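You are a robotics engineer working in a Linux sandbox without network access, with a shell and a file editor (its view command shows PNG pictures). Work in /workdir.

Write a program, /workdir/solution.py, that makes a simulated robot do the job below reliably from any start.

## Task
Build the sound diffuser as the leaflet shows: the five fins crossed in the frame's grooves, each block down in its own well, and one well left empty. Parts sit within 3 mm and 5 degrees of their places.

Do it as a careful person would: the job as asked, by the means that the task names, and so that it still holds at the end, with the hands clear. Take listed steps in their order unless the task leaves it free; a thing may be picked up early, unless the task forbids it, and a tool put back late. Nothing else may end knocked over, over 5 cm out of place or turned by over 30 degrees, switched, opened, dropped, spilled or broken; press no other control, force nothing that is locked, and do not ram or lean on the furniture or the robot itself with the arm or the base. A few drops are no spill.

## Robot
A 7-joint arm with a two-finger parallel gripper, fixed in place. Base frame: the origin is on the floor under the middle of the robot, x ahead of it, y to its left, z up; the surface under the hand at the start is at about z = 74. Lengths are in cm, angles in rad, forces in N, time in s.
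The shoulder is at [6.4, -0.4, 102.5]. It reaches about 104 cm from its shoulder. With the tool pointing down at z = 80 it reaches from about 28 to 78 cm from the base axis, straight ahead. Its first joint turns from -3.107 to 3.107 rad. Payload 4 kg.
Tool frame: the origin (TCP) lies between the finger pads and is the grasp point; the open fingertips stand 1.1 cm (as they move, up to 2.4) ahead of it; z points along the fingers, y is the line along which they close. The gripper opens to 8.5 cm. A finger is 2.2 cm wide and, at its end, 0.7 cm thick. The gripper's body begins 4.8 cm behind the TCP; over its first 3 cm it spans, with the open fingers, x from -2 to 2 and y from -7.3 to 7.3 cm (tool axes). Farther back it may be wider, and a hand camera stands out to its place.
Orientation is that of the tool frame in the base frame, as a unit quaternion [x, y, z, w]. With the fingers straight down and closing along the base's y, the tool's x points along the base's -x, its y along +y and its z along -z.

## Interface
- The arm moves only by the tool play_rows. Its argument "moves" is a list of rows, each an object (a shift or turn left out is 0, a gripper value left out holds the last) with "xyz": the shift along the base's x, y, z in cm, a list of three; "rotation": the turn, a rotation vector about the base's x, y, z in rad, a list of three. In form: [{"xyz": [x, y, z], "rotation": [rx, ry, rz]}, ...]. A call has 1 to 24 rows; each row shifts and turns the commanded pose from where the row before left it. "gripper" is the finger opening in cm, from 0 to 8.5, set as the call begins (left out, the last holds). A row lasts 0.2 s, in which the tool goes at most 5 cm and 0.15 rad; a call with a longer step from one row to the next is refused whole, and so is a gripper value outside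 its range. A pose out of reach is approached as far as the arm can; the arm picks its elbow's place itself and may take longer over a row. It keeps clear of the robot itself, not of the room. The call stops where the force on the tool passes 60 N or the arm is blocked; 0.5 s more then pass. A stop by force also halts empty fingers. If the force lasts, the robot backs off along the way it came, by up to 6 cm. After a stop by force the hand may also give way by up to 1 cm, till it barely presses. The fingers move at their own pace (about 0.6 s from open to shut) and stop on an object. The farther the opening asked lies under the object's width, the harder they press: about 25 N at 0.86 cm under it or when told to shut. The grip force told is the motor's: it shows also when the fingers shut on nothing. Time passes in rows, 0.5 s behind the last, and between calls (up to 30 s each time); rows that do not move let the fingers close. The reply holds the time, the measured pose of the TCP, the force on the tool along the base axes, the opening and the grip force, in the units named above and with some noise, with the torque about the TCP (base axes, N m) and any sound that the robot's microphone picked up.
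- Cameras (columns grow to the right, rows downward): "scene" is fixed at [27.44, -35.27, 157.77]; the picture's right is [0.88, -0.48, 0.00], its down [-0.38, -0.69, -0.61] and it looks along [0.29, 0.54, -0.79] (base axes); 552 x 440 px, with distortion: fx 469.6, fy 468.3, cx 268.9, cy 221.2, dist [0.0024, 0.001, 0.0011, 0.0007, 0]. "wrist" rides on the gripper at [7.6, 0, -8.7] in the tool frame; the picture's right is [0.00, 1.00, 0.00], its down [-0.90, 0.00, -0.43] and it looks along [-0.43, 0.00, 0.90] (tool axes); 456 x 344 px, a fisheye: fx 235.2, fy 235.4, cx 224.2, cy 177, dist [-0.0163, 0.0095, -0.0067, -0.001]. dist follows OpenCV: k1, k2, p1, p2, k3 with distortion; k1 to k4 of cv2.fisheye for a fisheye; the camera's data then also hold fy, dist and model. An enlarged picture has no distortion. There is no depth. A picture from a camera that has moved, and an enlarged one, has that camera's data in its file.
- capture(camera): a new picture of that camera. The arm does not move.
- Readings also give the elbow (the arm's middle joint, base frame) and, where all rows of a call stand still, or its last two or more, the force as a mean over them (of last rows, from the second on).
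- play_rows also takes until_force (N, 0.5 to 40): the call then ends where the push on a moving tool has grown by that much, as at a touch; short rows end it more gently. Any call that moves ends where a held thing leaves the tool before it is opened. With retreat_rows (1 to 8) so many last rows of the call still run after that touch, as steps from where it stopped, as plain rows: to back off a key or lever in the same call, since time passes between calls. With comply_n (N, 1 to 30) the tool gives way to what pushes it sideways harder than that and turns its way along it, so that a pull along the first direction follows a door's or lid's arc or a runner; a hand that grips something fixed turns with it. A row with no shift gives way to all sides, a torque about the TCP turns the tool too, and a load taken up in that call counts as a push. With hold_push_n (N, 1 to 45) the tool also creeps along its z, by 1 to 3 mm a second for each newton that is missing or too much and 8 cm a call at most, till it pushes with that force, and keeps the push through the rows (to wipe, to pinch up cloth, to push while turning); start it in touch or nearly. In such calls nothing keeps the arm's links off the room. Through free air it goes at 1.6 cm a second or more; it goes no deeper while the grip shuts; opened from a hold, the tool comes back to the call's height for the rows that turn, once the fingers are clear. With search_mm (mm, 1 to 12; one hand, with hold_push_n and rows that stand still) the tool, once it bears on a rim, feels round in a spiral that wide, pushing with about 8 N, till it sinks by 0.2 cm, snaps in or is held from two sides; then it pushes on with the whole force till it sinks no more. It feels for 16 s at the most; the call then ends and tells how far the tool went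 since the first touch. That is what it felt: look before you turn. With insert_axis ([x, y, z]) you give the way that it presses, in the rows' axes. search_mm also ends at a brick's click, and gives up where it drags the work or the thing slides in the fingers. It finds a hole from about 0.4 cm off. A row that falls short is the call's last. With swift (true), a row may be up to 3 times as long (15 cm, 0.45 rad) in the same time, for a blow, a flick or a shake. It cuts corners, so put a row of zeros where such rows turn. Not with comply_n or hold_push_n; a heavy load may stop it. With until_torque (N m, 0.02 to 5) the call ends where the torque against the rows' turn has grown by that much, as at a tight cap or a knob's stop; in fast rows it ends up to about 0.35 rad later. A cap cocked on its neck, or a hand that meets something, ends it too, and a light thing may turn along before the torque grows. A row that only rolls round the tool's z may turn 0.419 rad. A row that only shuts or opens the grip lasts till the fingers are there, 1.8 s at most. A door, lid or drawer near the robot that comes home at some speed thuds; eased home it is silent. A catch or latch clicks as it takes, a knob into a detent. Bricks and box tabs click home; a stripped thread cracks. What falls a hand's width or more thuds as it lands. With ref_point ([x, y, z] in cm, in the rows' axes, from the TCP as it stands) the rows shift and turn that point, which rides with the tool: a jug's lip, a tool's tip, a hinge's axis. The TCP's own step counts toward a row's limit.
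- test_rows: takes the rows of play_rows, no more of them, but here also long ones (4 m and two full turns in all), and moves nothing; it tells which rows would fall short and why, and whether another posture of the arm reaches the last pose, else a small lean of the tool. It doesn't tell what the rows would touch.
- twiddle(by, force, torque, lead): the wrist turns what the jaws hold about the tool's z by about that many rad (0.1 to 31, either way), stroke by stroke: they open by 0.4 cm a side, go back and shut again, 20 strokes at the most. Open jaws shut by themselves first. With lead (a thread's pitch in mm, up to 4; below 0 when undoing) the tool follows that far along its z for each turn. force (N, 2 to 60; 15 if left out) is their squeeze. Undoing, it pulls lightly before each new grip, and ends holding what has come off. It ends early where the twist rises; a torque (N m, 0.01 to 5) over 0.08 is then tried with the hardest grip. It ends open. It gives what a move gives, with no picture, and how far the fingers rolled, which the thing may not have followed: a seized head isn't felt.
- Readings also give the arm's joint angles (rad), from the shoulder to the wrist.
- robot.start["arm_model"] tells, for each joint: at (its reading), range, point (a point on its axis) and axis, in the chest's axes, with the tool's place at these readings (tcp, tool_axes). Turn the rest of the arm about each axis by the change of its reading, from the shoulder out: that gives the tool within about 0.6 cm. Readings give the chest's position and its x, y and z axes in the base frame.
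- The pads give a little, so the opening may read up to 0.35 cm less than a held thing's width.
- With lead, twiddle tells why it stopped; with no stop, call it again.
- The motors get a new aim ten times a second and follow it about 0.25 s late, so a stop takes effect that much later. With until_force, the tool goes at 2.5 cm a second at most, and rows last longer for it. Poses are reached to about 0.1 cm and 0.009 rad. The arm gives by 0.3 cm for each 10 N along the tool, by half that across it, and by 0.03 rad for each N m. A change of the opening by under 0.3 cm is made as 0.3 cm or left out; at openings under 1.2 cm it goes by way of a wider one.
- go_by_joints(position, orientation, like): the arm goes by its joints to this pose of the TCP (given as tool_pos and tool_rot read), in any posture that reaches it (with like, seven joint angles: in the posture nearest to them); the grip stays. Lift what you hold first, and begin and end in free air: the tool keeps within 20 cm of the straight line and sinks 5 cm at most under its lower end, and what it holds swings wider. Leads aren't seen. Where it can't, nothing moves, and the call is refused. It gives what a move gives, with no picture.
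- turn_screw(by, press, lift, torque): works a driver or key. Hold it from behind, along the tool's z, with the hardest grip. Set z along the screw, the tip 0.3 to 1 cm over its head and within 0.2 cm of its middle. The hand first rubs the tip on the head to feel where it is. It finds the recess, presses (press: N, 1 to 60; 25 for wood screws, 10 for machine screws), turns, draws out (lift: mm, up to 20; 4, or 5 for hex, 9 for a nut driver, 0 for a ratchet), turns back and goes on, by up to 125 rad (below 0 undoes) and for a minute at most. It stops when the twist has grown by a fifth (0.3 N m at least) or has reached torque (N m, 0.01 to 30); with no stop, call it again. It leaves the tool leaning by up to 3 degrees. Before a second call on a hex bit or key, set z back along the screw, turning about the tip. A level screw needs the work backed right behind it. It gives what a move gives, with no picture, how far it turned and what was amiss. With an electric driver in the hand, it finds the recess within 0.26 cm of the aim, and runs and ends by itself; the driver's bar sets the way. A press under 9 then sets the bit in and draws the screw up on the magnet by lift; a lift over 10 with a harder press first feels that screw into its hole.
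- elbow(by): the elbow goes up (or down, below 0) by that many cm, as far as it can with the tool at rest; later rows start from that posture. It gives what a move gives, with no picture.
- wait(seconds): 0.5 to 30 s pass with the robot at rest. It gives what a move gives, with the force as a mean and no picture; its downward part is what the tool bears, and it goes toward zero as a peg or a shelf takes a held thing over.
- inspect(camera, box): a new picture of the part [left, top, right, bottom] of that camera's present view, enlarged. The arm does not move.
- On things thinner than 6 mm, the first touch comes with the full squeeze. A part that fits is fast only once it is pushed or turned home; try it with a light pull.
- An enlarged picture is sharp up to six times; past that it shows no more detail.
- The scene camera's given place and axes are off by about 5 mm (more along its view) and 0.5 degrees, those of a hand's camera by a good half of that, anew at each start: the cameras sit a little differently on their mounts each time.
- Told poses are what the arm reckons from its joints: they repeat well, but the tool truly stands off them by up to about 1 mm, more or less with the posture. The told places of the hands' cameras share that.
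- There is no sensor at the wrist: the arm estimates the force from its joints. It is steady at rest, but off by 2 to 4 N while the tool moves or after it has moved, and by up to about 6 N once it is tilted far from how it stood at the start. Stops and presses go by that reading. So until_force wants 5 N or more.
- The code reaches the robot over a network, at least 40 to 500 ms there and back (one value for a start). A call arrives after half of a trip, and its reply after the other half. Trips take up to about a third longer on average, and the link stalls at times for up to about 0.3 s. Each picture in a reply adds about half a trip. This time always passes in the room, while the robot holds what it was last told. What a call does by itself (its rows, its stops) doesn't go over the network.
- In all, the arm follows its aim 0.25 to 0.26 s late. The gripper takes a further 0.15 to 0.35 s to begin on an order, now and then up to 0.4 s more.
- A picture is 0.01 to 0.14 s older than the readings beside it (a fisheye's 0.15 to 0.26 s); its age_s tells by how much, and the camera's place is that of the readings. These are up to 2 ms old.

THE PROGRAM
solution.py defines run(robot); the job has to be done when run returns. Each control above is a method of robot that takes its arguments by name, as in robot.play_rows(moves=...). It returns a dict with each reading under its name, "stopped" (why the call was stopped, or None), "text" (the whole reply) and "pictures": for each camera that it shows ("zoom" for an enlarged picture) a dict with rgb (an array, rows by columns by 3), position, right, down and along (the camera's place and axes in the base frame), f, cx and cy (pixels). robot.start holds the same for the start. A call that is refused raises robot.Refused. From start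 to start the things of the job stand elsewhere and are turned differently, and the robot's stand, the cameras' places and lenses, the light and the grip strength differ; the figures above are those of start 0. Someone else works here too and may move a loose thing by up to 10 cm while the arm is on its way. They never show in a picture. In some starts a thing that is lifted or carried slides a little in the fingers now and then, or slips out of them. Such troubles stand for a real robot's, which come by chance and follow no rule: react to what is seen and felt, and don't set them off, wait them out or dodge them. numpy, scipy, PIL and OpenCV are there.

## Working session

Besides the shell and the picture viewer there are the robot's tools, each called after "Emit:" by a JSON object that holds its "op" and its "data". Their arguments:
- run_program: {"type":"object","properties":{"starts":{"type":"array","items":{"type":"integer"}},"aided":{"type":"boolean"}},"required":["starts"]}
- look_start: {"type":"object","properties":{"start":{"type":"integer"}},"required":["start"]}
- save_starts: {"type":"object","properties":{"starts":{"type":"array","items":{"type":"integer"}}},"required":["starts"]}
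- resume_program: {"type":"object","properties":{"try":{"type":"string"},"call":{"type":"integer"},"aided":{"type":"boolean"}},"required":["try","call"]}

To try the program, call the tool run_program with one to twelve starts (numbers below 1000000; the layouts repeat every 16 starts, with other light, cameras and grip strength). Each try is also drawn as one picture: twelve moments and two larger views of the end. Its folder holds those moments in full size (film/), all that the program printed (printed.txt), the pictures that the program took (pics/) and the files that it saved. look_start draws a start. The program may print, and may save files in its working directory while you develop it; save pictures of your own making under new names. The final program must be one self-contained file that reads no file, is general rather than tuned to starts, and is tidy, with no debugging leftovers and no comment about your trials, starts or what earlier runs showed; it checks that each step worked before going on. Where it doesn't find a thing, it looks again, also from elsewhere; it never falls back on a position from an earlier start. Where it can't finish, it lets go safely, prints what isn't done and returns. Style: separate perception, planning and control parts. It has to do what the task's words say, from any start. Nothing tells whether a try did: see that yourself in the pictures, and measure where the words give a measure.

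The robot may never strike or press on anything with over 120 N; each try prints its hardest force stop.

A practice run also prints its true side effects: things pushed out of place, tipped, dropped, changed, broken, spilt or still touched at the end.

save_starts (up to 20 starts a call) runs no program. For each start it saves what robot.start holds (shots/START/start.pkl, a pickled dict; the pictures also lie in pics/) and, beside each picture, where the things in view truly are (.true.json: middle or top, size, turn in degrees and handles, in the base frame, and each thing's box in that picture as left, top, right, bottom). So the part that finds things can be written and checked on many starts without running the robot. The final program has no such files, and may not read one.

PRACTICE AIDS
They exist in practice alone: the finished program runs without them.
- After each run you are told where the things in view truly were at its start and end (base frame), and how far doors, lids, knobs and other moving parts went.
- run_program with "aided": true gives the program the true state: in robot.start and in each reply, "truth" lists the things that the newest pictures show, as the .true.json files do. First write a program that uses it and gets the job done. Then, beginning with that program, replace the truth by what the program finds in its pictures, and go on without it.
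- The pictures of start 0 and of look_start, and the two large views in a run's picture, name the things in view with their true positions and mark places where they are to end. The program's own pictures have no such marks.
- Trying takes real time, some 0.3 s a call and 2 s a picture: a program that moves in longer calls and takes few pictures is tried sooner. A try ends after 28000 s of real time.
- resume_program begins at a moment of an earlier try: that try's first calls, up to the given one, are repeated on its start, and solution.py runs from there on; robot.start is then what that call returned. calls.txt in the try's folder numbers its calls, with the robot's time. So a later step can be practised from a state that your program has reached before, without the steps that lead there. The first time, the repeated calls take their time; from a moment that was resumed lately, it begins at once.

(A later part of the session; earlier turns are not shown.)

```bash
cd /workdir; cat src/p4a_find.py src/p4b_parts.py
```

```text
# ======================================================================================================
# Perception: colours, the frame and the leaflet
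# ======================================================================================================

def ramp(value, low, high):
    return np.clip((value - low) / (high - low), 0, 1).astype(np.float32)


def tints(rgb):
    """Red over green and green over blue, as logarithms."""
    log = np.log(rgb + 6)
    return log[..., 0] - log[..., 1], log[..., 1] - log[..., 2]


def find_frame(view):
    """Looks for a ring of wood with grey on both sides, and refines it by its edges. Its x points outward."""
    cell, middle = 0.4, RIM_HEIGHT / 2
    plane = lattice(np.arange(20, 100, cell), np.arange(-70, 70, cell), [TABLE_HEIGHT + BOARD_THICKNESS + middle])[:, :, 0]
    warmth, seen = view.read(sum(tints(cv2.GaussianBlur(view.rgb, (0, 0), 0.8))), plane), view.sees(plane)
    wood = np.percentile(warmth[seen], 75)
    woody = np.where(seen, ramp(np.abs(warmth - wood), 0.45, 0.15), 0.5).astype(np.float32)
    patch, guesses = lattice(*[np.arange(-48, 49) * cell] * 2, [0])[:, :, 0], []
    for yaw in np.radians(np.arange(-90, 90, 5)):
        out = (np.abs(patch @ turn(yaw * Z))[..., :2] - OUTSIDE).max(-1)
        rim, within, beyond = (cv2.filter2D(woody, -1, mask / np.float32(mask.sum()))
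                               for mask in ((-1.2 < out) & (out < 0), out < -3, (2 < out) & (out < 5)))
        merit = rim - 0.6 * within - 0.6 * beyond
        guesses.append((merit.max(), pose(plane.reshape(-1, 3)[merit.argmax()] + middle * Z, turn(yaw * Z))))
    guess = max(guesses, key=lambda entry: entry[0])[1]
    return place_frame(view, guess, 1)


def place_frame(view, guess, rings, blockers=()):
    """The frame by its edges, tried from a grid of places around a guess."""
    offsets = lattice(*[0.8 * np.arange(-rings, rings + 1)] * 2, [0]).reshape(-1, 3)
    return best_fit(FRAME, [view], [shifted(guess, by) for by in offsets], [1, 1, 0.3, 1e-4, 1e-4, 0.05], 0.8,
                    blockers)


class Palette:
    """Tells the kit's colours in one camera's pictures, from the way it shows the grey board and the table."""

    def __init__(self, views, frame):
        spots = lattice(np.arange(-33, 16, 1.5), np.arange(-30, 31, 1.5), [-RIM_HEIGHT]).reshape(-1, 3)
        on_board = (BOARD.distance(spots - 0.1 * Z) < 0) & (FRAME.hull.distance(spots) > 3)
        self.board_spots = carry(frame, spots[on_board])
        board = self._typical(views, self.board_spots)
        self.balance = board.mean() / board
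        self.table_tint = tints(self.balance * self._typical(views, carry(frame, spots[BOARD.distance(spots) > 3])))

    @staticmethod
    def _typical(views, spots):
        colours = np.concatenate([view.read(view.rgb, spots)[view.sees(spots)] for view in views])
        return np.median(colours / colours.mean(1, keepdims=True), axis=0) * np.median(colours)

    def balanced(self, view):
        return cv2.GaussianBlur(view.rgb, (0, 0), 0.9) * self.balance

    def mark(self, view):
        """Gives the view a map of likeness for each colour."""
        rgb = self.balanced(view)
        red, yellow = tints(rgb)
        table_red, table_yellow = self.table_tint
        rust = red - yellow * table_red / table_yellow
        warm, vivid = ramp(rust, 0.05, 0.11) * ramp(red, 0.1, 0.2), (red + 0.5 * yellow) / (table_red + 0.5 * table_yellow)
        pale = ramp(rust, 0.12, 0.06) * ramp(yellow, 0.1, 0.2) * ramp(red, -0.05, 0.03)
        view.likeness = {"teal": ramp(red, -0.1, -0.25),
                         "orange": warm * ramp(vivid, 1.35, 1.75),
                         "brown": warm * ramp(vivid, 2.0, 1.6) * ramp(yellow, 0.04, 0.12) * ramp(rust, 0.4, 0.3),
                         "cream": pale * ramp(cv2.GaussianBlur(rust, (0, 0), 1.2), -0.012, -0.035),
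                         "pale": pale,
                         "table": ramp(np.abs(rust), 0.07, 0.04) * ramp(vivid, 0.5, 0.75)}
        seen = view.sees(self.board_spots)
        level = rgb.mean(2)
        usual = np.median(view.read(level, self.board_spots)[seen]) if seen.sum() > 20 else np.median(level)
        dark = ramp(level / usual, 0.55, 0.4)
        wide = cv2.dilate(cv2.erode(dark, np.ones((33, 33))), np.ones((45, 45)))
        dull = ramp(np.abs(rust), 0.2, 0.1) * ramp(np.ptp(rgb, axis=2) / usual, 0.5, 0.35)
        view.likeness["dark"] = cv2.dilate(dark * (1 - wide) * dull, np.ones((3, 3)))
        return view


def find_leaflet(views, frame):
    """The white sheet that leans behind the frame, told by its border and by its dark drawing from above."""
    def border(box, margin):
        flat = Box(box.pose, (box.half + margin) * [1, 1, 0])
        count = np.linspace(-1, 1, 12)[:, None]
        return carry(flat.pose, np.concatenate([(count * a + side * b) * flat.half
                                                for a, b in ((X, Y), (Y, X)) for side in (-1, 1)]))

    paper, drawing = LEAFLET.boxes
    light = np.concatenate([border(paper, -0.8), border(drawing, 0.7)])
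    dark = np.concatenate([border(paper, 1.2), border(drawing, -0.9)])
    feet = lattice(np.arange(12, 32), np.arange(-15, 16), [-RIM_HEIGHT - 0.5]).reshape(-1, 3)
    layers, guesses = [np.log(cv2.GaussianBlur(view.rgb, (0, 0), 1.5).min(2) + 6) for view in views], []
    for yaw, slope in itertools.product(np.radians(np.arange(-30, 31, 5)), np.radians([53, 60, 67])):
        sheet = pose(rotation=turn((yaw - np.pi / 2) * Z) @ turn(slope * X)) @ pose(paper.half * Y)
        one, other = (carry(frame, feet[:, None] + carry(sheet, points)) for points in (light, dark))
        merit = sum((np.clip(view.read(layer, one) - view.read(layer, other), -0.8, 0.8) * view.read(view.clear, other)).mean(1)
                    for view, layer in zip(views, layers))
        guesses.append((merit.max(), frame @ shifted(sheet, feet[merit.argmax()])))
    guess = max(guesses, key=lambda entry: entry[0])[1]
    return fit_pose(LEAFLET, views, guess, [1, 0.3, 0.5, 0.06, 0.05, 0.005], 1.2, finest=0.12)


def read_plan(view, palette, leaflet):
    """The block for each well (row, column) by the leaflet's drawing from above; None if that is not legible."""
    drawing = LEAFLET.boxes[1]
    wells = list(itertools.product(range(ROWS), range(COLUMNS)))
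    cells = np.array([[-middles(COLUMNS)[column], middles(ROWS)[row], 0] for row, column in wells])
    spots = cells[:, None] + lattice(*[[-0.7, 0, 0.7]] * 2, [0]).reshape(-1, 3)
    spots = carry(leaflet @ drawing.pose, spots * drawing.half[0] / OUTSIDE[1])
    seen = np.column_stack(tints(view.read(palette.balanced(view), spots).mean(1)))
    names = [colour for colour in BLOCK_LENGTH for _ in range(STOCK[colour])] + ["empty"]
    misfit = np.linalg.norm(seen[:, None] - [PRINTED_TINTS[name] for name in names], axis=2)
    chosen = linear_sum_assignment(misfit)[1]
    if not view.sees(spots.reshape(-1, 3)).all() or (misfit[range(len(wells)), chosen] > misfit.min(1) + 0.03).any():
        return None
    return {well: names[n] for well, n in zip(wells, chosen) if names[n] != "empty"}


# ======================================================================================================
# Perception: the loose parts
# ======================================================================================================

@dataclass(eq=False)
class Part:
    kind: str
    pose: np.ndarray
    score: float = 1.0

    @property
    def shape(self):
        return SHAPES[self.kind]

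    @property
    def box(self):
        return self.shape.hull.moved(self.pose)


class Volume:
    """The space over the table in small cubes, with how much all views agree that a cube has each colour."""

    CELL = 0.6
    LOW, HIGH = np.array([-37, -42, 0.3 - RIM_HEIGHT - BOARD_THICKNESS]), np.array([32, 62, 12])

    def __init__(self, views, frame, known):
        self.frame = frame
        self.points = carry(frame, lattice(*[np.arange(a, b, self.CELL) for a, b in zip(self.LOW, self.HIGH)])).astype(np.float32)
        names = [*BLOCK_LENGTH, "dark"]
        total = 0
        for view in views:
            layers = np.dstack([view.likeness[name] for name in names])
            layers = np.dstack([layers, 1 - layers.max(2), np.ones_like(view.clear)]) * view.clear[..., None]
            column, row = np.clip(view.project(self.points) + 0.5, 0, view.size - 1).astype(int).transpose(3, 0, 1, 2)
            total = total + layers[row, column]
        plain, count = total[..., -2], np.where(total[..., -1] > 2.5, total[..., -1], np.inf)
        self.colour = {name: np.clip((total[..., n] - plain) / count, 0, 1) for n, name in enumerate(names)}
        for box in known:
            self.forget(box.grown(0.5))

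    def forget(self, box, names=None):
        near = tuple(slice(max(0, a), max(0, b + 1)) for a, b in zip(*np.sort(self._index(box.corners()), 0)[[0, -1]]))
        outside = box.distance(self.points[near]) > 0
        for name in names or self.colour:
            self.colour[name][near] *= outside

    def _index(self, points):
        return np.round((carry(inverse(self.frame), points) - self.LOW) / self.CELL).astype(int)

    def sample(self, name, points):
        values = ndimage.map_coordinates(self.colour[name], self._index(points).reshape(-1, 3).T, order=0)
        return values.reshape(points.shape[:-1])


BLOCK_TURNS = np.array([turn(2 * np.pi * n / count * Z) @ turn(np.radians(tilt) * Y) @ turn(spin * np.pi / 8 * Z)
                        for tilt, count, share in ((0, 1, 1), (18, 8, 1), (45, 12, 1), (70, 16, 1), (90, 24, 0.5))
                        for n in range(int(count * share)) for spin in range(4)])


def block_guesses(volume, colour, around, count=6):
    """Unlike poses near a point in which a block fills cubes of its colour and leaves none just outside."""
    box = SHAPES[colour].hull
    inner, outer = box.grown(-0.5).skin(1.5), box.grown(0.8).skin(2.4)
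    merits, places = [], around + lattice(*[np.arange(-2, 3) * 0.9] * 3).reshape(-1, 3)
    for rotation in BLOCK_TURNS:
        filled, spilt = (volume.sample(colour, places[:, None] + points @ rotation.T).mean(1) for points in (inner, outer))
        merits.append(filled - spilt)
    guesses = []
    for n in np.argsort(-np.max(merits, 1)):
        guess = pose(places[merits[n].argmax()], BLOCK_TURNS[n])
        if all(np.abs(guess[:3, :3].T @ other[:3, :3]).max(1).min() < 0.93 or abs(guess[:3, 2] @ other[:3, 2]) < 0.9
               for other in guesses):
            guesses.append(guess)
        if len(guesses) == count:
            break
    return guesses


def credit(part, volume, others):
    """How surely a part is there, by its edges and by the colour that fills its room: about 1 or more if sure."""
    block = part.kind in BLOCK_LENGTH
    core = part.box.grown(-0.5 if block else -0.15)
    filled = volume.sample(part.kind if block else "dark", core.skin(1.0)).mean()
    note("      cand", part.kind, part.pose[:3, 3], round(part.score, 2), round(filled, 2), round(gaps([core], others)[0], 2))
    return 0.0 if gaps([core], others)[0] < -0.3 else part.score / 0.37 * min(1.0, filled / 0.35)


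def fit_block(volume, colour, views, around, blockers):
    """The block of a colour that suits the views best near a point."""
    shape, spread = SHAPES[colour], [1, 1, 1, 0.2, 0.2, 0.2]
    fit = best_fit(shape, views, block_guesses(volume, colour, around), spread, 1.2, blockers)
    guesses = [fit.pose @ pose(by * Z) for by in (0, -1.2, 1.2)]
    if colour == "cream":       # nearly a cube
        guesses += [fit.pose @ spun(axis * np.pi / 2) for axis in (X, Y)]
    if fit.score < 0.5:
        foot = carry(fit.pose, shape.hull.corners())[:, 2].min() - (volume.frame[2, 3] - RIM_HEIGHT)
        guesses += [shifted(fit.pose, by - foot * Z) @ spun(spin * Z) for by in (0 * X, X, Y, -X, -Y) for spin in (0, 0.8)]
    fit = best_fit(shape, views, guesses, spread, 0.8, blockers)
    return Part(colour, fit.pose, fit.score if fit.count > 25 else 0.0)


def find_blocks(volume, views, wanted, known):
    """Up to so many blocks of each colour, and which of them are in doubt; known are the boxes of other things."""
    found, in_doubt = [], []
    for colour in ("teal", "orange", "brown", "cream"):
        core, ring = (ndimage.uniform_filter(volume.colour[colour], size) for size in (5, 15))
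        promise, left, doubtful = core - ring, wanted[colour], []
        while left and len(doubtful) < 6 and promise.max() > 0.08:
            around, blockers = volume.points.reshape(-1, 3)[promise.argmax()], known + [part.box for part in found]
            part = fit_block(volume, colour, views, around, blockers)
            promise[np.linalg.norm(volume.points - around, axis=-1) < 3.0] = 0
            if credit(part, volume, blockers) > 1:
                promise[part.box.distance(volume.points) < 1.5] = 0
                found.append(part)
                left -= 1
            else:
                doubtful.append(part)
        for _ in range(min(left, len(doubtful))):
            credits = [credit(part, volume, known + [other.box for other in found]) for part in doubtful]
            if max(credits) > 0.6:
                found.append(doubtful[np.argmax(credits)])
                in_doubt.append(found[-1])
    return found, in_doubt


def longest_bar(points, random):
    """The middle and the direction of the straight bar, as long as a fin at most, that holds most of the points."""
    def members(middle, direction):
        along = (points - middle) @ direction
        return (np.abs(along) < 9.5) & (((points - middle) ** 2).sum(1) - along ** 2 < 1.5 ** 2)

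    tree, bars = cKDTree(points), []
    for first in random.choice(points, 200):
        second = points[random.choice(tree.query_ball_point(first, 12.0))]
        bars.append(((first + second) / 2, unit(second - first + 1e-3)))
    middle, direction = max(bars, key=lambda bar: members(*bar).sum())
    for _ in range(4):
        inside = np.vstack([middle, points[members(middle, direction)]])
        direction = np.linalg.svd(inside - inside.mean(0), full_matrices=False)[2][0]
        middle = inside.mean(0) + direction * np.percentile((inside - inside.mean(0)) @ direction, [2, 98]).mean()
    return middle, direction


def notch_light(kind, place, views, blockers):
    """How much light comes through where a fin in this pose has its notches."""
    notches, side = NOTCHES[kind]
    spots = carry(place, lattice(notches, [0], [0.8 * side]).reshape(-1, 3))
    lines, lights = spots[:, None] + np.outer([-0.8, -0.15, 0, 0.15, 0.8], place[:3, 0]), [0.0]
    for view in views:
        facing = np.abs(unit(spots - view.eye) @ place[:3, :3])
        level = np.log(view.read(view.rgb, lines).mean(-1) + 10)
        seen = view.sees(spots, blockers) & (facing[:, 1] > np.maximum(0.35, facing[:, 0]))
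        lights += list((level[:, 1:4].max(1) - level[:, [0, 4]].max(1))[seen])
    return np.mean(lights)


def fit_fin(kinds, views, bar, blockers):
    """The fin that suits the views best along a bar. Its notches tell which way up it is."""
    def merit(fin):
        light = np.clip(notch_light(fin.kind, fin.pose, views, blockers), -0.2, 0.5)
        return (fin.score + 0.2 * light - 0.35) * FIN_LENGTH[fin.kind]

    def best(guesses, reach):
        spread = [1, 0.7, 0.7, 0.3, 0.06, 0.06]
        fits = [(kind, fit_pose(SHAPES[kind], views, guess, spread, reach, blockers, finest=0.08)) for kind, guess in guesses]
        return max((Part(kind, fit.pose, fit.score) for kind, fit in fits), key=merit)

    fin = best([(kind, bar @ spun(roll * np.pi / 4 * X)) for kind in kinds for roll in range(8)], 0.9)
    if fin.score < 0.25:
        return fin
    fin = best([(kind, fin.pose @ pose(by * X)) for kind in kinds for by in (0, -2.2, 2.2, -PITCH, PITCH)], 0.9)
    return best([(fin.kind, fin.pose @ nudge([by, 0, 0, flip, 0, 0]))
                 for by in np.arange(-2, 3) * 0.5 for flip in (0, np.pi)], 0.5)


def find_fins(volume, views, wanted, known):
    """Up to so many fins of each kind, standing, lying or leaning."""
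    found, left, random = [], dict(wanted), np.random.default_rng(0)
    points = volume.points[volume.colour["dark"] > 0.55].astype(float)
    for _ in range(sum(wanted.values()) + 7):
        if len(points) < 40 or not any(left.values()):
            break
        middle, direction = longest_bar(points, random)
        across, blockers = unit(np.cross(Z, direction)), known + [part.box for part in found]
        bar = pose(middle, np.column_stack([direction, across, np.cross(direction, across)]))
        fin = fit_fin([kind for kind in left if left[kind]], views, bar, blockers)
        if credit(fin, volume, blockers) > (0.75 if notch_light(fin.kind, fin.pose, views, blockers) > 0.12 else 1.25):
            found.append(fin)
            left[fin.kind] -= 1
            bar = fin.pose
        points = points[Box(bar, FIN_LENGTH[fin.kind] / 2 * X).distance(points) > 2.4]
    return found


def find_clutter(volume, parts):
    """Columns over each large coloured heap that is no part of the kit."""
    heap = np.maximum.reduce([volume.colour[colour] for colour in ("teal", "orange", "brown")]) > 0.6
    for part in parts:
        heap[heap] = part.box.distance(volume.points[heap]) > 1.5
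    labels = ndimage.label(ndimage.binary_opening(heap, iterations=2))[0]
    heap &= (np.bincount(labels.ravel())[labels] * volume.CELL ** 3 > 200) & (labels > 0)
    tops = {}
    for x, y, z in np.argwhere(heap):
        tops[x // 5, y // 5] = max(z, tops.get((x // 5, y // 5), 0))
    return [Box.between(volume.LOW + volume.CELL * np.array([5 * x, 5 * y, 0]),
                        volume.LOW + volume.CELL * np.array([5 * x + 4, 5 * y + 4, z])).moved(volume.frame)
            for (x, y), z in tops.items()]


def find_bare_spots(views, frame):
    """Places on the near side of the board where all views show nothing but table."""
    spots = lattice(np.arange(-32, -21, 3), np.arange(-33, 34, 3), [-RIM_HEIGHT - BOARD_THICKNESS]).reshape(-1, 3)
    patches = carry(frame, spots[:, None] + lattice(*[[-4, -2, 0, 2, 4]] * 2, [0]).reshape(-1, 3))
    bare = sum(view.read(view.likeness["table"] * view.clear, patches) for view in views)
    seen = sum(view.read(view.clear, patches) for view in views)
    return carry(frame, spots[(bare > 0.5 * seen).mean(1) > 0.9])


def has_gone(part, views, blockers):
    """Whether views that should show a part plainly have next to none of its edges."""
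    fit = fit_pose(part.shape, views, part.pose, [0.2, 0.2, 0.2, 0.02, 0.02, 0.02], 0.5, blockers, finest=0.08)
    note("      there?", part.kind, round(fit.score, 2), round(part.score, 2), fit.count, fit.values[:3])
    return fit.count > 30 and fit.score < min(0.28, 0.55 * part.score)


def fit_seated(slot, views, frame, blockers, finest=0.03):
    """The part that sits in a slot as the views have it, or None."""
    spread = [0.15, 0.15, 0.3, 0.02, 0.02, 0.02]
    fit = fit_pose(SHAPES[slot.kind], views, frame @ slot.nominal(), spread, 0.4, blockers, finest=finest)
    part = Part(slot.kind, fit.pose, fit.score)
    note("    sits", slot, fit.values[:3], fit.values[3:] * 1000, round(fit.score, 2), fit.count, len(views))
    return part if fit.score > 0.33 and misplacement(part, slot, frame) < 0.4 else None


def settled(part, frame):
    """The part with small errors taken out: it rests flat where it nearly does, and on the board or the table."""
    axis = max((side * axis for axis in part.pose[:3, :3].T for side in (-1, 1)), key=lambda axis: axis[2])
    level = replace(part, pose=pose(part.pose[:3, 3], turn(swing(axis, Z)) @ part.pose[:3, :3]))
    flat = lean(axis) < 0.09 and np.abs(level.box.corners() - part.box.corners())[:, 2].max() < 0.3
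    part = level if flat else part
    corners = carry(inverse(frame), part.box.corners())
    off_board = (np.abs(corners[:, :2]) - BOARD.half[:2]).max(1)
    floors = [-RIM_HEIGHT] * int(off_board.min() < 1) + [-RIM_HEIGHT - BOARD_THICKNESS] * int(off_board.max() > -1)
    height = min(corners[:, 2].min() - np.array(floors), key=abs)
    return replace(part, pose=shifted(part.pose, -height * Z)) if height < (0.45 if flat else -0.3) else part


def align_on_frame(wrist, scene, guess, frame, blockers):
    """The frame as a wrist view has it, and as a scene view has it (None if that is in doubt).

    The scene view is moved to agree with the wrist view, so that both can be used together.
    """
    blockers = [box.grown(0.15) for box in blockers]
    near = fit_pose(FRAME, [wrist], guess, [0.1, 0.1, 0.1, 0.003, 0.003, 0.005], 0.4, blockers)
    if near.score < 0.55:
        near = best_fit(FRAME, [wrist], [near.pose, place_frame(wrist, guess, 1, blockers).pose],
                        [0.1, 0.1, 0.1, 0.003, 0.003, 0.005], 0.4, blockers, finest=0.03)
    far = best_fit(FRAME, [scene], [frame, near.pose], [0.1, 0.1, 0.03, 0.001, 0.001, 0.004], 0.25, blockers, finest=0.03)
    note("      frame", near.values[:3], near.values[3:] * 1000, round(near.score, 2), near.count, "scene", (inverse(frame) @ far.pose)[:3, 3], round(far.score, 2), far.count)
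    if near.score < 0.35:
        raise Trouble("the frame is not to be seen")
    scene.realign(far.pose, near.pose)
    return near.pose, far.pose if far.score > 0.58 and far.count > 60 else None


def fit_held(load, tool, views, blockers, finest):
    """The held part in the views. Between flat pads it can only have slid and turned in their plane."""
    pads, spread = tool @ pose(1.2 * Z), [0.3, 0.08, 0.3, 0.005, 0.04, 0.005]

    def slid(place, across, along=(0,), pitch=(0,)):
        return [pads @ nudge([x, 0, z, 0, angle, 0]) @ inverse(pads) @ place
                for x, z, angle in itertools.product(across, along, pitch)]

    fit = fit_pose(load.shape, views, tool @ load.pose, spread, 0.5, blockers, pads, finest)
    if fit.score < 0.5:
        guesses = slid(tool @ load.pose, (-1, 0, 1), (-0.4, 0.4, 1.2), (-0.3, -0.12, 0, 0.12, 0.3))
        fit = best_fit(load.shape, views, [fit.pose] + guesses, spread, 0.7, blockers, pads, finest)
    guesses = lengthwise(fit.pose) if load.kind in FIN_LENGTH else slid(fit.pose, [0], (-0.5, 0, 0.5))
    return best_fit(load.shape, views, guesses, spread, 0.25, blockers, pads, finest)


def lengthwise(place):
    """Poses along a fin's length: only its few short edges tell them apart, so each has to be tried."""
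    return [place @ pose(by * X) for by in np.arange(-4, 5) * 0.2]


def fit_unmoved(load, tool, views, earlier, blockers):
    """A held fin on the view that it has not moved in the fingers, so that earlier views count too."""
    firm = np.array([0.3, 0.05, 0.02, 0.004, 0.002, 0.004])
    fit = best_fit(load.shape, views + earlier, lengthwise(tool @ load.pose), firm, 0.2, blockers, finest=0.03)
    return fit_pose(load.shape, views, fit.pose, firm * [0.01, 1, 0.1, 1, 0.1, 1], 0.1, blockers)
```

```bash
cd /workdir; cat src/p5_planning.py
```

```text
# ======================================================================================================
# Planning: reach, routes and viewpoints
# ======================================================================================================

DOWN = np.diag([1.0, -1.0, -1.0])
LONGEST_SPAN = 72.2             # from the shoulder to the wrist


@dataclass
class Room:
    """What is known to stand on the table."""
    frame: np.ndarray
    leaflet: np.ndarray = None
    loose: list = field(default_factory=list)
    placed: dict = field(default_factory=dict)      # the part in each slot that is done
    clips: list = field(default_factory=list)
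    clutter: list = field(default_factory=list)     # boxes that are only known roughly
    bare_spots: list = field(default_factory=list)

    def home(self):
        return home_pose(bearing(self.frame[:3, 3]))

    def track(self, frame):
        """Follows the frame, with what is in it, where the board has slid."""
        slide = pose(frame[:3, 3] * [1, 1, 0] + self.frame[:3, 3] * Z, turn(heading(frame[:3, 0]) * Z)) @ inverse(self.frame)
        self.frame = slide @ self.frame
        self.placed = {slot: replace(part, pose=slide @ part.pose) for slot, part in self.placed.items()}

    def parts(self, but=None):
        return [part.box for part in [*self.loose, *self.placed.values()] if part is not but]

    def walls(self):
        return [box.moved(self.frame) for box in WALLS]

    def solids(self, but=None):
        leaflet = [] if self.leaflet is None else [LEAFLET.hull.grown(0.5).moved(self.leaflet)]
        level = [box.moved(self.frame) for box in (TABLE, BOARD, FLOOR)]
        return level + self.walls() + leaflet + self.clips + self.parts(but)


def hand_rotation(fingers, yaw):
    """The hand with its fingers along a direction, and its camera toward yaw once it is swung upright."""
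    return turn(swing(-Z, unit(fingers))) @ turn(yaw * Z) @ DOWN


def hand_yaw(tool):
    return heading(turn(swing(tool[:3, 2], -Z)) @ tool[:3, 0])


def wrist(tool):
    return tool[:3, 3] - HAND_LENGTH * tool[:3, 2]


def bearing(point):
    return heading(point - SHOULDER)


def strain(tool, slack=0.0):
    """How awkward a pose is for the arm with its elbow up: 0 at ease, infinite out of reach."""
    span = np.linalg.norm(wrist(tool) - SHOULDER)
    if not 29 < span <= LONGEST_SPAN:
        return np.inf
    along = (wrist(tool) - SHOULDER) / span
    side = unit(np.cross(Z, along))
    droop = np.arccos((FOREARM ** 2 + span ** 2 - UPPER_ARM ** 2) / (2 * FOREARM * span))
    forearm = turn(droop * side) @ along
    kink = swing(forearm, tool[:3, 2])
    bend = np.linalg.norm(kink)
    hinge = kink / bend if bend > 0.5 else turn(kink) @ side        # a nearly straight wrist may hinge any way
    twist, roll = np.arccos(np.clip([hinge @ side, -hinge @ tool[:3, 1]], -1, 1))
    if twist > 1.9 + 5 * slack or bend > 1.88 + slack or roll > 2.8 + slack:
        return np.inf
    return float(ramp(span, 69, 75) + ramp(twist, 0.8, 3) + 2 * ramp(bend, 0.7, 0.4) + ramp(roll, 2.0, 3.5))


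def drawn_in(tool):
    """The pose, moved toward the base as far as the arm's length demands."""
    out = wrist(tool) - SHOULDER
    level = np.sqrt(max((LONGEST_SPAN - 0.01) ** 2 - out[2] ** 2, 0))
    return shifted(tool, -max(0, np.hypot(*out[:2]) - level) * unit(out * [1, 1, 0]))


def steps(start, end, length, angle):
    """Poses from start to end; the hand turns the way round that keeps the last joint off its stops."""
    bearings = [bearing(wrist(tool)) for tool in (start, end)]
    yaw = hand_yaw(start)
    roll = wrap(hand_yaw(end) - bearings[1]) - wrap(yaw - bearings[0]) + wrap(bearings[1] - bearings[0])
    ends = [swing(-Z, tool[:3, 2]) for tool in (start, end)]
    way, tilt = end[:3, 3] - start[:3, 3], ends[1] - ends[0]
    count = int(np.ceil(max(np.linalg.norm(way) / length, (abs(roll) + np.linalg.norm(tilt)) / angle, 1)))
    return [pose(start[:3, 3] + share * way, turn(ends[0] + share * tilt) @ turn((yaw + share * roll) * Z) @ DOWN)
            for share in np.arange(1, count + 1) / count]


def home_pose(azimuth):
    return pose(SHOULDER + [44 * np.cos(azimuth), 44 * np.sin(azimuth), 2], hand_rotation(-Z, azimuth))


def low_route(start, end, boxes, solids, clutter, bearable):
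    """The lowest way up, across and down on which the boxes keep clear, as three lists of poses; or None."""
    def column(tool, height):
        top = shifted(tool, max(0, height - tool[2, 3]) * Z)
        return [tool, *map(drawn_in, steps(tool, top, 2.0, 1.0))]

    at_ends = np.minimum(gaps(boxes, solids, [start, end]) - 0.1, 0.25)
    inside = home_pose(bearing((start[:3, 3] + end[:3, 3]) / 2))
    for stops, height in itertools.product(([], [inside]), min(start[2, 3], end[2, 3]) + np.arange(0, 32, 2)):
        up, down = column(start, height), column(end, height)[::-1]
        corners = [up[-1], *(shifted(stop, (height - stop[2, 3]) * Z) for stop in stops), down[0]]
        across = [drawn_in(tool) for a, b in zip(corners, corners[1:]) for tool in steps(a, b, 2.5, 0.13)]
        if (gaps(boxes, solids + clutter, [up[-1], *across], 1.5).min() > 1.4
                and gaps(boxes, solids, up).min() > at_ends[0] and gaps(boxes, solids, down).min() > at_ends[1]
                and all(strain(tool, 0.14) < bearable for tool in across + down)):
            return [up[1:], across, down[1:]]
    return None


def plan_route(start, end, boxes, room, but=None):
    """The legs of a clear route for the boxes of the hand and its load, if need be by way of home; or None."""
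    solids = room.solids(but)
    for bearable, corners in itertools.product((1.5, 9), ([start, end], [start, room.home(), end])):
        routes = [low_route(a, b, boxes, solids, room.clutter, bearable) for a, b in zip(corners, corners[1:])]
        if all(routes):
            return sum(routes, [])
    return None


def plan_view(eye, target, yaw, room):
    """A hand pose that looks at the target from about the eye, with the camera as near to yaw as may be."""
    inward, options = unit((SHOULDER - eye) * [1, 1, 0] + 15 * Z), []
    for back, steeper, roll in itertools.product(range(-4, 25, 4), (0, 0.35, 0.7), np.radians(np.arange(-180, 180, 20))):
        place = eye + back * inward
        rotation = hand_rotation((target - place) * [1 - steeper, 1 - steeper, 1], yaw + roll) @ turn(0.14 * Y)
        tool = pose(place - rotation @ CAMERA_ON_HAND[:3, 3], rotation)
        if strain(tool) < 0.7:
            options.append((strain(tool) + 0.4 * abs(roll) + 0.08 * abs(back) + steeper, tool))
    for _, tool in sorted(options, key=lambda option: option[0]):
        if gaps(hand_boxes(FULL_OPENING), room.solids() + room.clutter, [tool])[0] > 2:
            return tool
    return None


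# ======================================================================================================
# Planning: grasps and moves
# ======================================================================================================

@dataclass(frozen=True)
class Slot:
    """A place in the frame: the n-th fin of a kind, or the well (row, column) of a block."""
    kind: str
    index: tuple

    def nominal(self):
        if self.kind == "long":
            return pose([middles(ROWS - 1)[self.index[0]], 0, -DEPTH / 2], turn(np.pi / 2 * Z))
        if self.kind == "short":
            return pose([0, middles(COLUMNS - 1)[self.index[0]], -DEPTH / 2])
        return pose([middles(ROWS)[self.index[0]], middles(COLUMNS)[self.index[1]], BLOCK_LENGTH[self.kind] / 2 - DEPTH])

    def __str__(self):
        return f"{self.kind} {'fin' if self.kind in FIN_LENGTH else 'block'} {self.index}"


def slots_in_order(plan):
    fins = [Slot(kind, (n,)) for kind in FIN_LENGTH for n in range(STOCK[kind])]
    return fins + [Slot(colour, well) for colour in BLOCK_LENGTH for well in sorted(plan) if plan[well] == colour]


def symmetries(kind, flips):
    """The turns that leave a part looking the same, with or without those that turn a block end over end."""
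    if kind in FIN_LENGTH:
        return [pose(), spun(np.pi * Z)]
    return [spun(flip * np.pi * X) @ spun(n * np.pi / 2 * Z) for flip in range(1 + flips) for n in range(4)]


def misplacement(part, slot, frame):
    """How far the farthest corner of a part is from where it belongs in the slot."""
    corners, goal = part.shape.hull.corners(), frame @ slot.nominal()
    return min(np.linalg.norm(carry(part.pose @ same, corners) - carry(goal, corners), axis=1).max()
               for same in symmetries(part.kind, True))


@dataclass
class Grasp:
    tool: np.ndarray            # the hand's pose as seen from the part
    width: float                # of the part between the pads
    cost: float
    margin: float = 0.15        # the least gap that the hand may keep to other things
    square: bool = True         # whether the pads lie flat on the part, so that its pose in the hand is known

    @staticmethod
    def by_tip(tip, rotation, width, *rest):
        return Grasp(pose(tip - fingertip(width) * rotation[:, 2], rotation), width, *rest)


def upright_grasps(kind):
    """Blocks are held near their top, fins by their faces over their upper edge."""
    if kind in BLOCK_LENGTH:
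        return [Grasp.by_tip([0.8 * np.sin(pitch), 0, BLOCK_LENGTH[kind] / 2 - depth], turn(-pitch * Y) @ DOWN, BLOCK_WIDTH,
                             0.8 * abs(pitch) + 0.35 * abs(depth - 2.8))
                for pitch in np.radians(np.arange(-90, 91, 7.5)) for depth in (1.2, 1.6, 2.1, 2.7, 3.3)]
    return [Grasp.by_tip([along, 0, DEPTH / 2 - depth], turn(-pitch * Y) @ DOWN, FIN_THICKNESS,
                         1.5 * abs(pitch) + 0.2 * abs(along) + 2.1 - depth)
            for depth in (2.1, 1.7, 1.1) for pitch in np.radians([0, -10, 10, -20, 20, -30, 30, -40, 40])
            for along in np.arange(-13, 14) * 0.45]


def edge_grasps(fin, closing, square):
    """Grasps from above over a fin's long edges, closing along a line in its own axes, fingertips beside its underside."""
    half, down = fin.shape.hull.half, np.cross(X, closing)
    down, grasps = down * np.sign(-down @ fin.pose[2, :3] + 1e-9), []
    for way, pitch, along, under in itertools.product((-1, 1), np.radians([0, -15, 15, -30, 30]),
                                                      np.arange(-4, 5) * half[0] / 6, (-0.3, 0.0, 0.25, 0.6)):
        rotation = np.column_stack([np.cross(way * closing, down), way * closing, down]) @ turn(pitch * Y)
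        tip = along * X + (np.abs(down) @ half + under - 1.1 * abs(np.sin(pitch))) * down
        cost = 0.2 * abs(along) + 2 * abs(pitch) + 0.6 - under + 3 * (under < 0)
        grasps.append(Grasp.by_tip(tip, rotation, 2 * np.abs(closing) @ half, cost, -0.12, square))
    return grasps


def square_grasps(fin):
    """The grasps that suit a fin as it is: standing either way up, or lying about flat."""
    if lean(fin.pose[:3, 1]) < 0.15:
        return [grasp for grasp in edge_grasps(fin, Z, True) if grasp.cost < 3]
    flip = spun(np.pi * X * (fin.pose[2, 2] < 0))
    return [replace(grasp, tool=flip @ grasp.tool) for grasp in upright_grasps(fin.kind)[::2]]


@dataclass
class Move:
    """One carry of a part from where it is to a slot or to a resting place."""
    part: Part
    grasp: Grasp
    origin: np.ndarray          # the part's present pose, in the one of its like turns that the grasp refers to
    goal: np.ndarray
    opening: float              # of the fingers as they come down
    cost: float
    slot: Slot = None

    def stand_off(self):
        return drawn_in(self.origin @ self.grasp.tool @ pose(-5 * Z))


def backed_off(tool, by):
    """Where the hand goes after letting go: up, or back if one finger is under the part."""
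    return tool @ pose(-by * Z) if abs(tool[2, 1]) > 0.5 else shifted(tool, by * Z)


def tool_costs(tools, grasp, opening, ways, room, part):
    """The cost of each hand pose: its strain, and how near things come as the hand leaves it by the given ways."""
    def awkward(tool):
        worst = strain(tool) if tool[2, 2] < 0.1 else np.inf
        if np.isfinite(worst):
            worst = max(worst, strain(shifted(tool, 1.5 * Z)), strain(drawn_in(shifted(tool, 12 * Z)), 0.1) - 0.5)
        return worst + 0.5 * lean(tool[:3, 2]) ** 2

    costs = np.array([awkward(tool) for tool in tools])
    fit = np.flatnonzero(np.isfinite(costs))
    if len(fit):
        swept = [tools[n] for n in fit] + [way(tools[n]) for way in ways for n in fit]
        hard, soft = (gaps(hand_boxes(opening), things, swept, 1.0).reshape(-1, len(fit)).min(0)
                      for things in (room.solids(part), room.clutter))
        costs[fit] += np.where(hard < grasp.margin, np.inf, 2 * np.maximum(0.6 - hard, 0)) + 0.7 * np.maximum(0.5 - soft, 0)
    return costs


PICKING = [lambda tool: tool @ pose(-2.5 * Z), lambda tool: tool @ pose(-5 * Z), lambda tool: shifted(tool, 2.5 * Z)]
LEAVING = [lambda tool: backed_off(tool, 2.5), lambda tool: backed_off(tool, 5)]


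def has_routes(move, hover, room):
    """Whether the hand can get to the part, and with it to a height over the goal."""
    grasp = move.grasp
    loaded = hand_boxes(grasp.width) + [move.part.shape.hull.moved(inverse(grasp.tool))]
    lifted, over = (drawn_in(shifted(place @ grasp.tool, by * Z)) for place, by in ((move.origin, 2), (move.goal, hover)))
    return bool(plan_route(room.home(), move.stand_off(), hand_boxes(move.opening), room)
                and plan_route(lifted, over, loaded, room, move.part))


def best_pick(part, grasp, room):
    """The cheapest way to close on a part in a grasp: its cost, the part's like pose for it, and the opening."""
    origins = [part.pose @ same for same in symmetries(part.kind, True)]
    tools, openings = [origin @ grasp.tool for origin in origins], grasp.width + np.array([1.0, 1.8])
    free = gaps(hand_boxes(grasp.width), room.solids(part), tools, 0.5) >= grasp.margin
    picks = np.full((2, len(tools)), np.inf)
    for n, extra in enumerate((0.4, 0.0)):
        picks[n, free] = extra + tool_costs(np.array(tools)[free], grasp, openings[n], PICKING, room, part)
        free = np.isfinite(picks[n])
    wide, origin = np.unravel_index(picks.argmin(), picks.shape)
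    return picks.min(), origins[origin], openings[wide]


def plan_move(part, grasps, goals, hover, room, goal_cost=lambda goal, tool: 0.0):
    """The cheapest carry of a part in one of the grasps to one of the goals, or None."""
    moves = []
    for grasp in sorted(grasps, key=lambda grasp: grasp.cost):
        bound = sorted(move.cost for move in moves)[2] if len(moves) > 2 else np.inf
        if grasp.cost >= bound:
            break
        pick, origin, opening = best_pick(part, grasp, room)
        if grasp.cost + pick >= bound:
            continue
        puts = np.array([goal_cost(goal, goal @ grasp.tool) for goal in goals], float)
        fit = np.flatnonzero(np.isfinite(puts))
        puts[fit] += tool_costs([goals[n] @ grasp.tool for n in fit], grasp, grasp.width + 0.8, LEAVING, room, part)
        if np.isfinite(puts.min()):
            moves.append(Move(part, grasp, origin, goals[puts.argmin()], opening, grasp.cost + pick + puts.min()))
    moves.sort(key=lambda move: move.cost)
    return next((move for move in moves[:5] if has_routes(move, hover, room)), None)


def plan_insertion(part, slot, room):
    """A carry straight into the slot, with the wrist camera in sight of the edge that goes in first."""
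    def sight(goal, tool):
        if lean(tool[:3, 2]) > 0.72:
            return np.inf
        if part.kind in FIN_LENGTH:
            return 0.0
        eye = carry(shifted(tool, 3 * Z), CAMERA_ON_HAND[:3, 3])
        foot = carry(shifted(goal, 3 * Z), part.shape.hull.half * [1, 0, -1])
        if unit(eye - foot) @ goal[:3, 0] < 0.13:
            return np.inf
        return 0.5 * any(other.box.hides(eye, foot) for other in room.placed.values())

    goals = [room.frame @ slot.nominal() @ same for same in symmetries(part.kind, False)]
    move = plan_move(part, upright_grasps(part.kind), goals, DEPTH + hover_height(slot, room), room, sight)
    return move and replace(move, slot=slot)


def resting_spots(part, room):
    """A few bare spots, well apart, where the arm is at ease."""
    def remoteness(spot):
        return abs(np.hypot(*(spot - SHOULDER)[:2]) - 46) + 0.15 * np.linalg.norm(spot - room.frame[:3, 3])

    things, spots = room.parts() + room.clutter + [BOARD.grown(-3.0 * (X + Y)).moved(room.frame)], []
    for spot in sorted(room.bare_spots, key=remoteness):
        if (np.hypot(*(spot - SHOULDER)[:2]) > 27 and all(np.linalg.norm(spot - other) > 8 for other in spots)
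                and all(box.distance(spot) > max(7, part.shape.hull.half[0] + 3) for box in things)):
            spots.append(spot)
    return spots[:4]


def poses_at_spots(part, rotation, room, lift=0.0):
    """For each resting spot, a list of poses that differ from the rotation by turns about the vertical."""
    height = np.abs(rotation[2]) @ part.shape.hull.half + lift
    return [[pose(spot + height * Z, turn(yaw * Z) @ rotation) for yaw in np.radians(np.arange(0, 360, 30))]
            for spot in resting_spots(part, room)]


def standing_poses(part, room):
    return poses_at_spots(part, np.eye(3), room)


def lying_poses(block, room):
    """A list of poses for each resting spot and each line that the block may lie along."""
    return [[pose(spot + BLOCK_WIDTH / 2 * Z, turn((bearing(spot) + yaw + flip) * Z) @ turn(side * np.pi / 2 * Y))
             for flip in (0, np.pi) for side in (-1, 1)]
            for spot in resting_spots(block, room) for yaw in np.radians([90, 0, 45, 135])]


def perches(fin, blocks, room):
    """Poses of a fin laid flat on a tall block, upper edge toward the robot, where the hand can take it by its faces."""
    for block in sorted(blocks, key=lambda block: apart(block.pose, room.frame)[0]):
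        top = block.pose[:3, 3] + (BLOCK_LENGTH[block.kind] + FIN_THICKNESS) / 2 * Z
        for yaw in bearing(top) + np.radians([0, -30, 30, -60, 60, -90, 90]):
            perch = pose(top, turn((yaw - np.pi / 2) * Z) @ turn(np.pi / 2 * X))
            if lean(block.pose[:3, 2]) < 0.02 and gaps([fin.shape.hull.grown(X + Z).moved(perch)], room.parts(block))[0] > 0.3:
                yield [perch]


def plan_parking(part, grasps, places, room, helps=lambda part, room: True):
    """A carry to the first of the places (lists of poses) that can be reached and after which things are better."""
    for goals in places:
        move = plan_move(part, grasps, goals, 2, room)
        if move:
            rested = Part(part.kind, move.goal)
            if helps(rested, replace(room, loose=[rested] + [other for other in room.loose if other is not part])):
                return move
    return None


def plan_scoop(fin, room):
    """A carry that takes a fin as it lies, however askew, and lets it sink flat on a resting spot."""
    grasps = edge_grasps(fin, unit(np.cross(Z, fin.pose[:3, 0])) @ fin.pose[:3, :3], False)
    return plan_parking(fin, grasps, poses_at_spots(fin, fin.pose[:3, :3], room, 0.7), room)


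def plan_clearing(part, room):
    """A carry that takes a part out of the way."""
    grasps = upright_grasps(part.kind)
    move = plan_parking(part, grasps, standing_poses(part, room), room)
    return move or (plan_scoop(part, room) if part.kind in FIN_LENGTH
                    else plan_parking(part, grasps, lying_poses(part, room), room))


def plan_block_regrasp(block, slot, room):
    """A carry that stands a block where it can be taken for its slot, or lays it where it can be stood up."""
    def can_insert(block, room):
        return plan_insertion(block, slot, room)

    def stand_up(block, room):
        return plan_parking(block, grasps, standing_poses(block, room), room, can_insert)

    grasps = upright_grasps(block.kind)
    return stand_up(block, room) or plan_parking(block, grasps, lying_poses(block, room), room,
                                                 lambda *after: can_insert(*after) or stand_up(*after))


def plan_fin_regrasp(fin, slot, room):
    """A carry that lays a fin on a tall block, or one that prepares for that by moving such a block or the fin."""
    def perch_on(blocks, room):
        return plan_parking(fin, grasps, perches(fin, blocks, room), room,
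                            lambda perched, after: plan_insertion(perched, slot, after))

    takeable = (grasp for grasp in sorted(square_grasps(fin), key=lambda grasp: grasp.cost)
                if np.isfinite(best_pick(fin, grasp, room)[0]))
    grasps, tall = list(itertools.islice(takeable, 60)), [part for part in room.loose if part.kind in ("teal", "brown")]
    move = grasps and perch_on(tall, room)
    if not move and fin.pose[2, 3] > room.frame[2, 3] - RIM_HEIGHT - 0.3:       # not yet flat on the table
        move = plan_scoop(fin, room)
    for block in tall if grasps else ():
        move = move or plan_parking(block, upright_grasps(block.kind), standing_poses(block, room), room,
                                    lambda stood, after: perch_on([stood], after))
    return move or None


def plan_rest(part, tool, width, room):
    """A resting place for a part that is in the hand already."""
    grasp = Grasp(inverse(part.pose) @ tool, width, 0.0, -0.15)
    for goals in standing_poses(part, room) + poses_at_spots(part, part.pose[:3, :3], room, 0.3):
        costs = tool_costs([goal @ grasp.tool for goal in goals], grasp, width + 0.8, LEAVING, room, None)
        if np.isfinite(costs.min()):
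            return goals[costs.argmin()]
    raise Trouble("found no resting place for the part")


def plan_next(slot, room):
    """The next carry toward filling a slot: straight in, by a resting place, or of a part that is in the way."""
    def cheapest(moves):
        return min(filter(None, moves), key=lambda move: move.cost, default=None)

    column = SHAPES[slot.kind].hull.grown(3 * Z + 0.2).moved(room.frame @ slot.nominal())
    in_the_way = [part for part in room.loose if gaps([column], [part.box])[0] < 0]
    parts = [part for part in in_the_way if part.kind == slot.kind] or [part for part in room.loose if part.kind == slot.kind]
    if not parts:
        raise Trouble(f"found no part for the {slot}")
    regrasp = plan_fin_regrasp if slot.kind in FIN_LENGTH else plan_block_regrasp
    move = (cheapest(plan_clearing(part, room) for part in in_the_way if part not in parts)
            or cheapest(plan_insertion(part, slot, room) for part in parts)
            or cheapest(regrasp(part, slot, room) for part in parts))
    nearness = {other: gaps([part.box for part in parts], [other.box], horizon=4.0)[0] for other in room.loose}
    for other in sorted(nearness, key=nearness.get):
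        if not move and other not in parts and nearness[other] < 4.0:
            move = plan_clearing(other, room)
    if not move:
        raise Trouble(f"found no way to take the part for the {slot}")
    return move


def centred(held, grasp):
    """A part's pose in the hand once the pads have closed on it, which centres it and turns its faces to theirs."""
    normal = held[:3, :3] @ grasp.tool[:3, 1]
    return pose(held[:3, 3] * [1, 0, 1], turn(swing(normal, Y)) @ held[:3, :3])


def hover_height(slot, room):
    """How far over the rim a part must be to clear the blocks around its slot."""
    around = SHAPES[slot.kind].hull.moved(room.frame @ slot.nominal())
    tops = [part.box.corners()[:, 2].max() for part in room.placed.values() if gaps([around], [part.box])[0] < 2]
    return max(tops + [room.frame[2, 3]]) - room.frame[2, 3] + 1.0


def play_offset(slot, room):
    """How far the middle of a slot lies off its nominal place, given how the fins sit within their play."""
    def offset(kind, n):
        fin = Slot(kind, (n,))
        if fin not in room.placed:
            return np.zeros(3)
        return np.clip((inverse(room.frame) @ room.placed[fin].pose - fin.nominal())[:3, 3], -0.12, 0.12)

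    if slot.kind == "long":
        return np.zeros(3)
    if slot.kind == "short":
        offsets = np.array([np.zeros(3), offset("long", 0), offset("long", 1)])
        return np.array([offsets[1:, 0].mean(), (offsets[:, 1].min() + offsets[:, 1].max()) / 2, 0])
    row, column = slot.index
    return ((offset("long", row - 1) + offset("long", row)) * X + (offset("short", column - 1) + offset("short", column)) * Y) / 2


def tight_passes(kind, attempt):
    """The spans of depth over which a part is swayed so that it finds its gaps: at the rim, and where fins cross."""
    if kind in BLOCK_LENGTH:
        return [(-0.3, 0.7)] if attempt else []
    return [(-0.3, 0.7), (1.0, 2.0)] if kind == "short" else [(-0.3, 0.7)]
```

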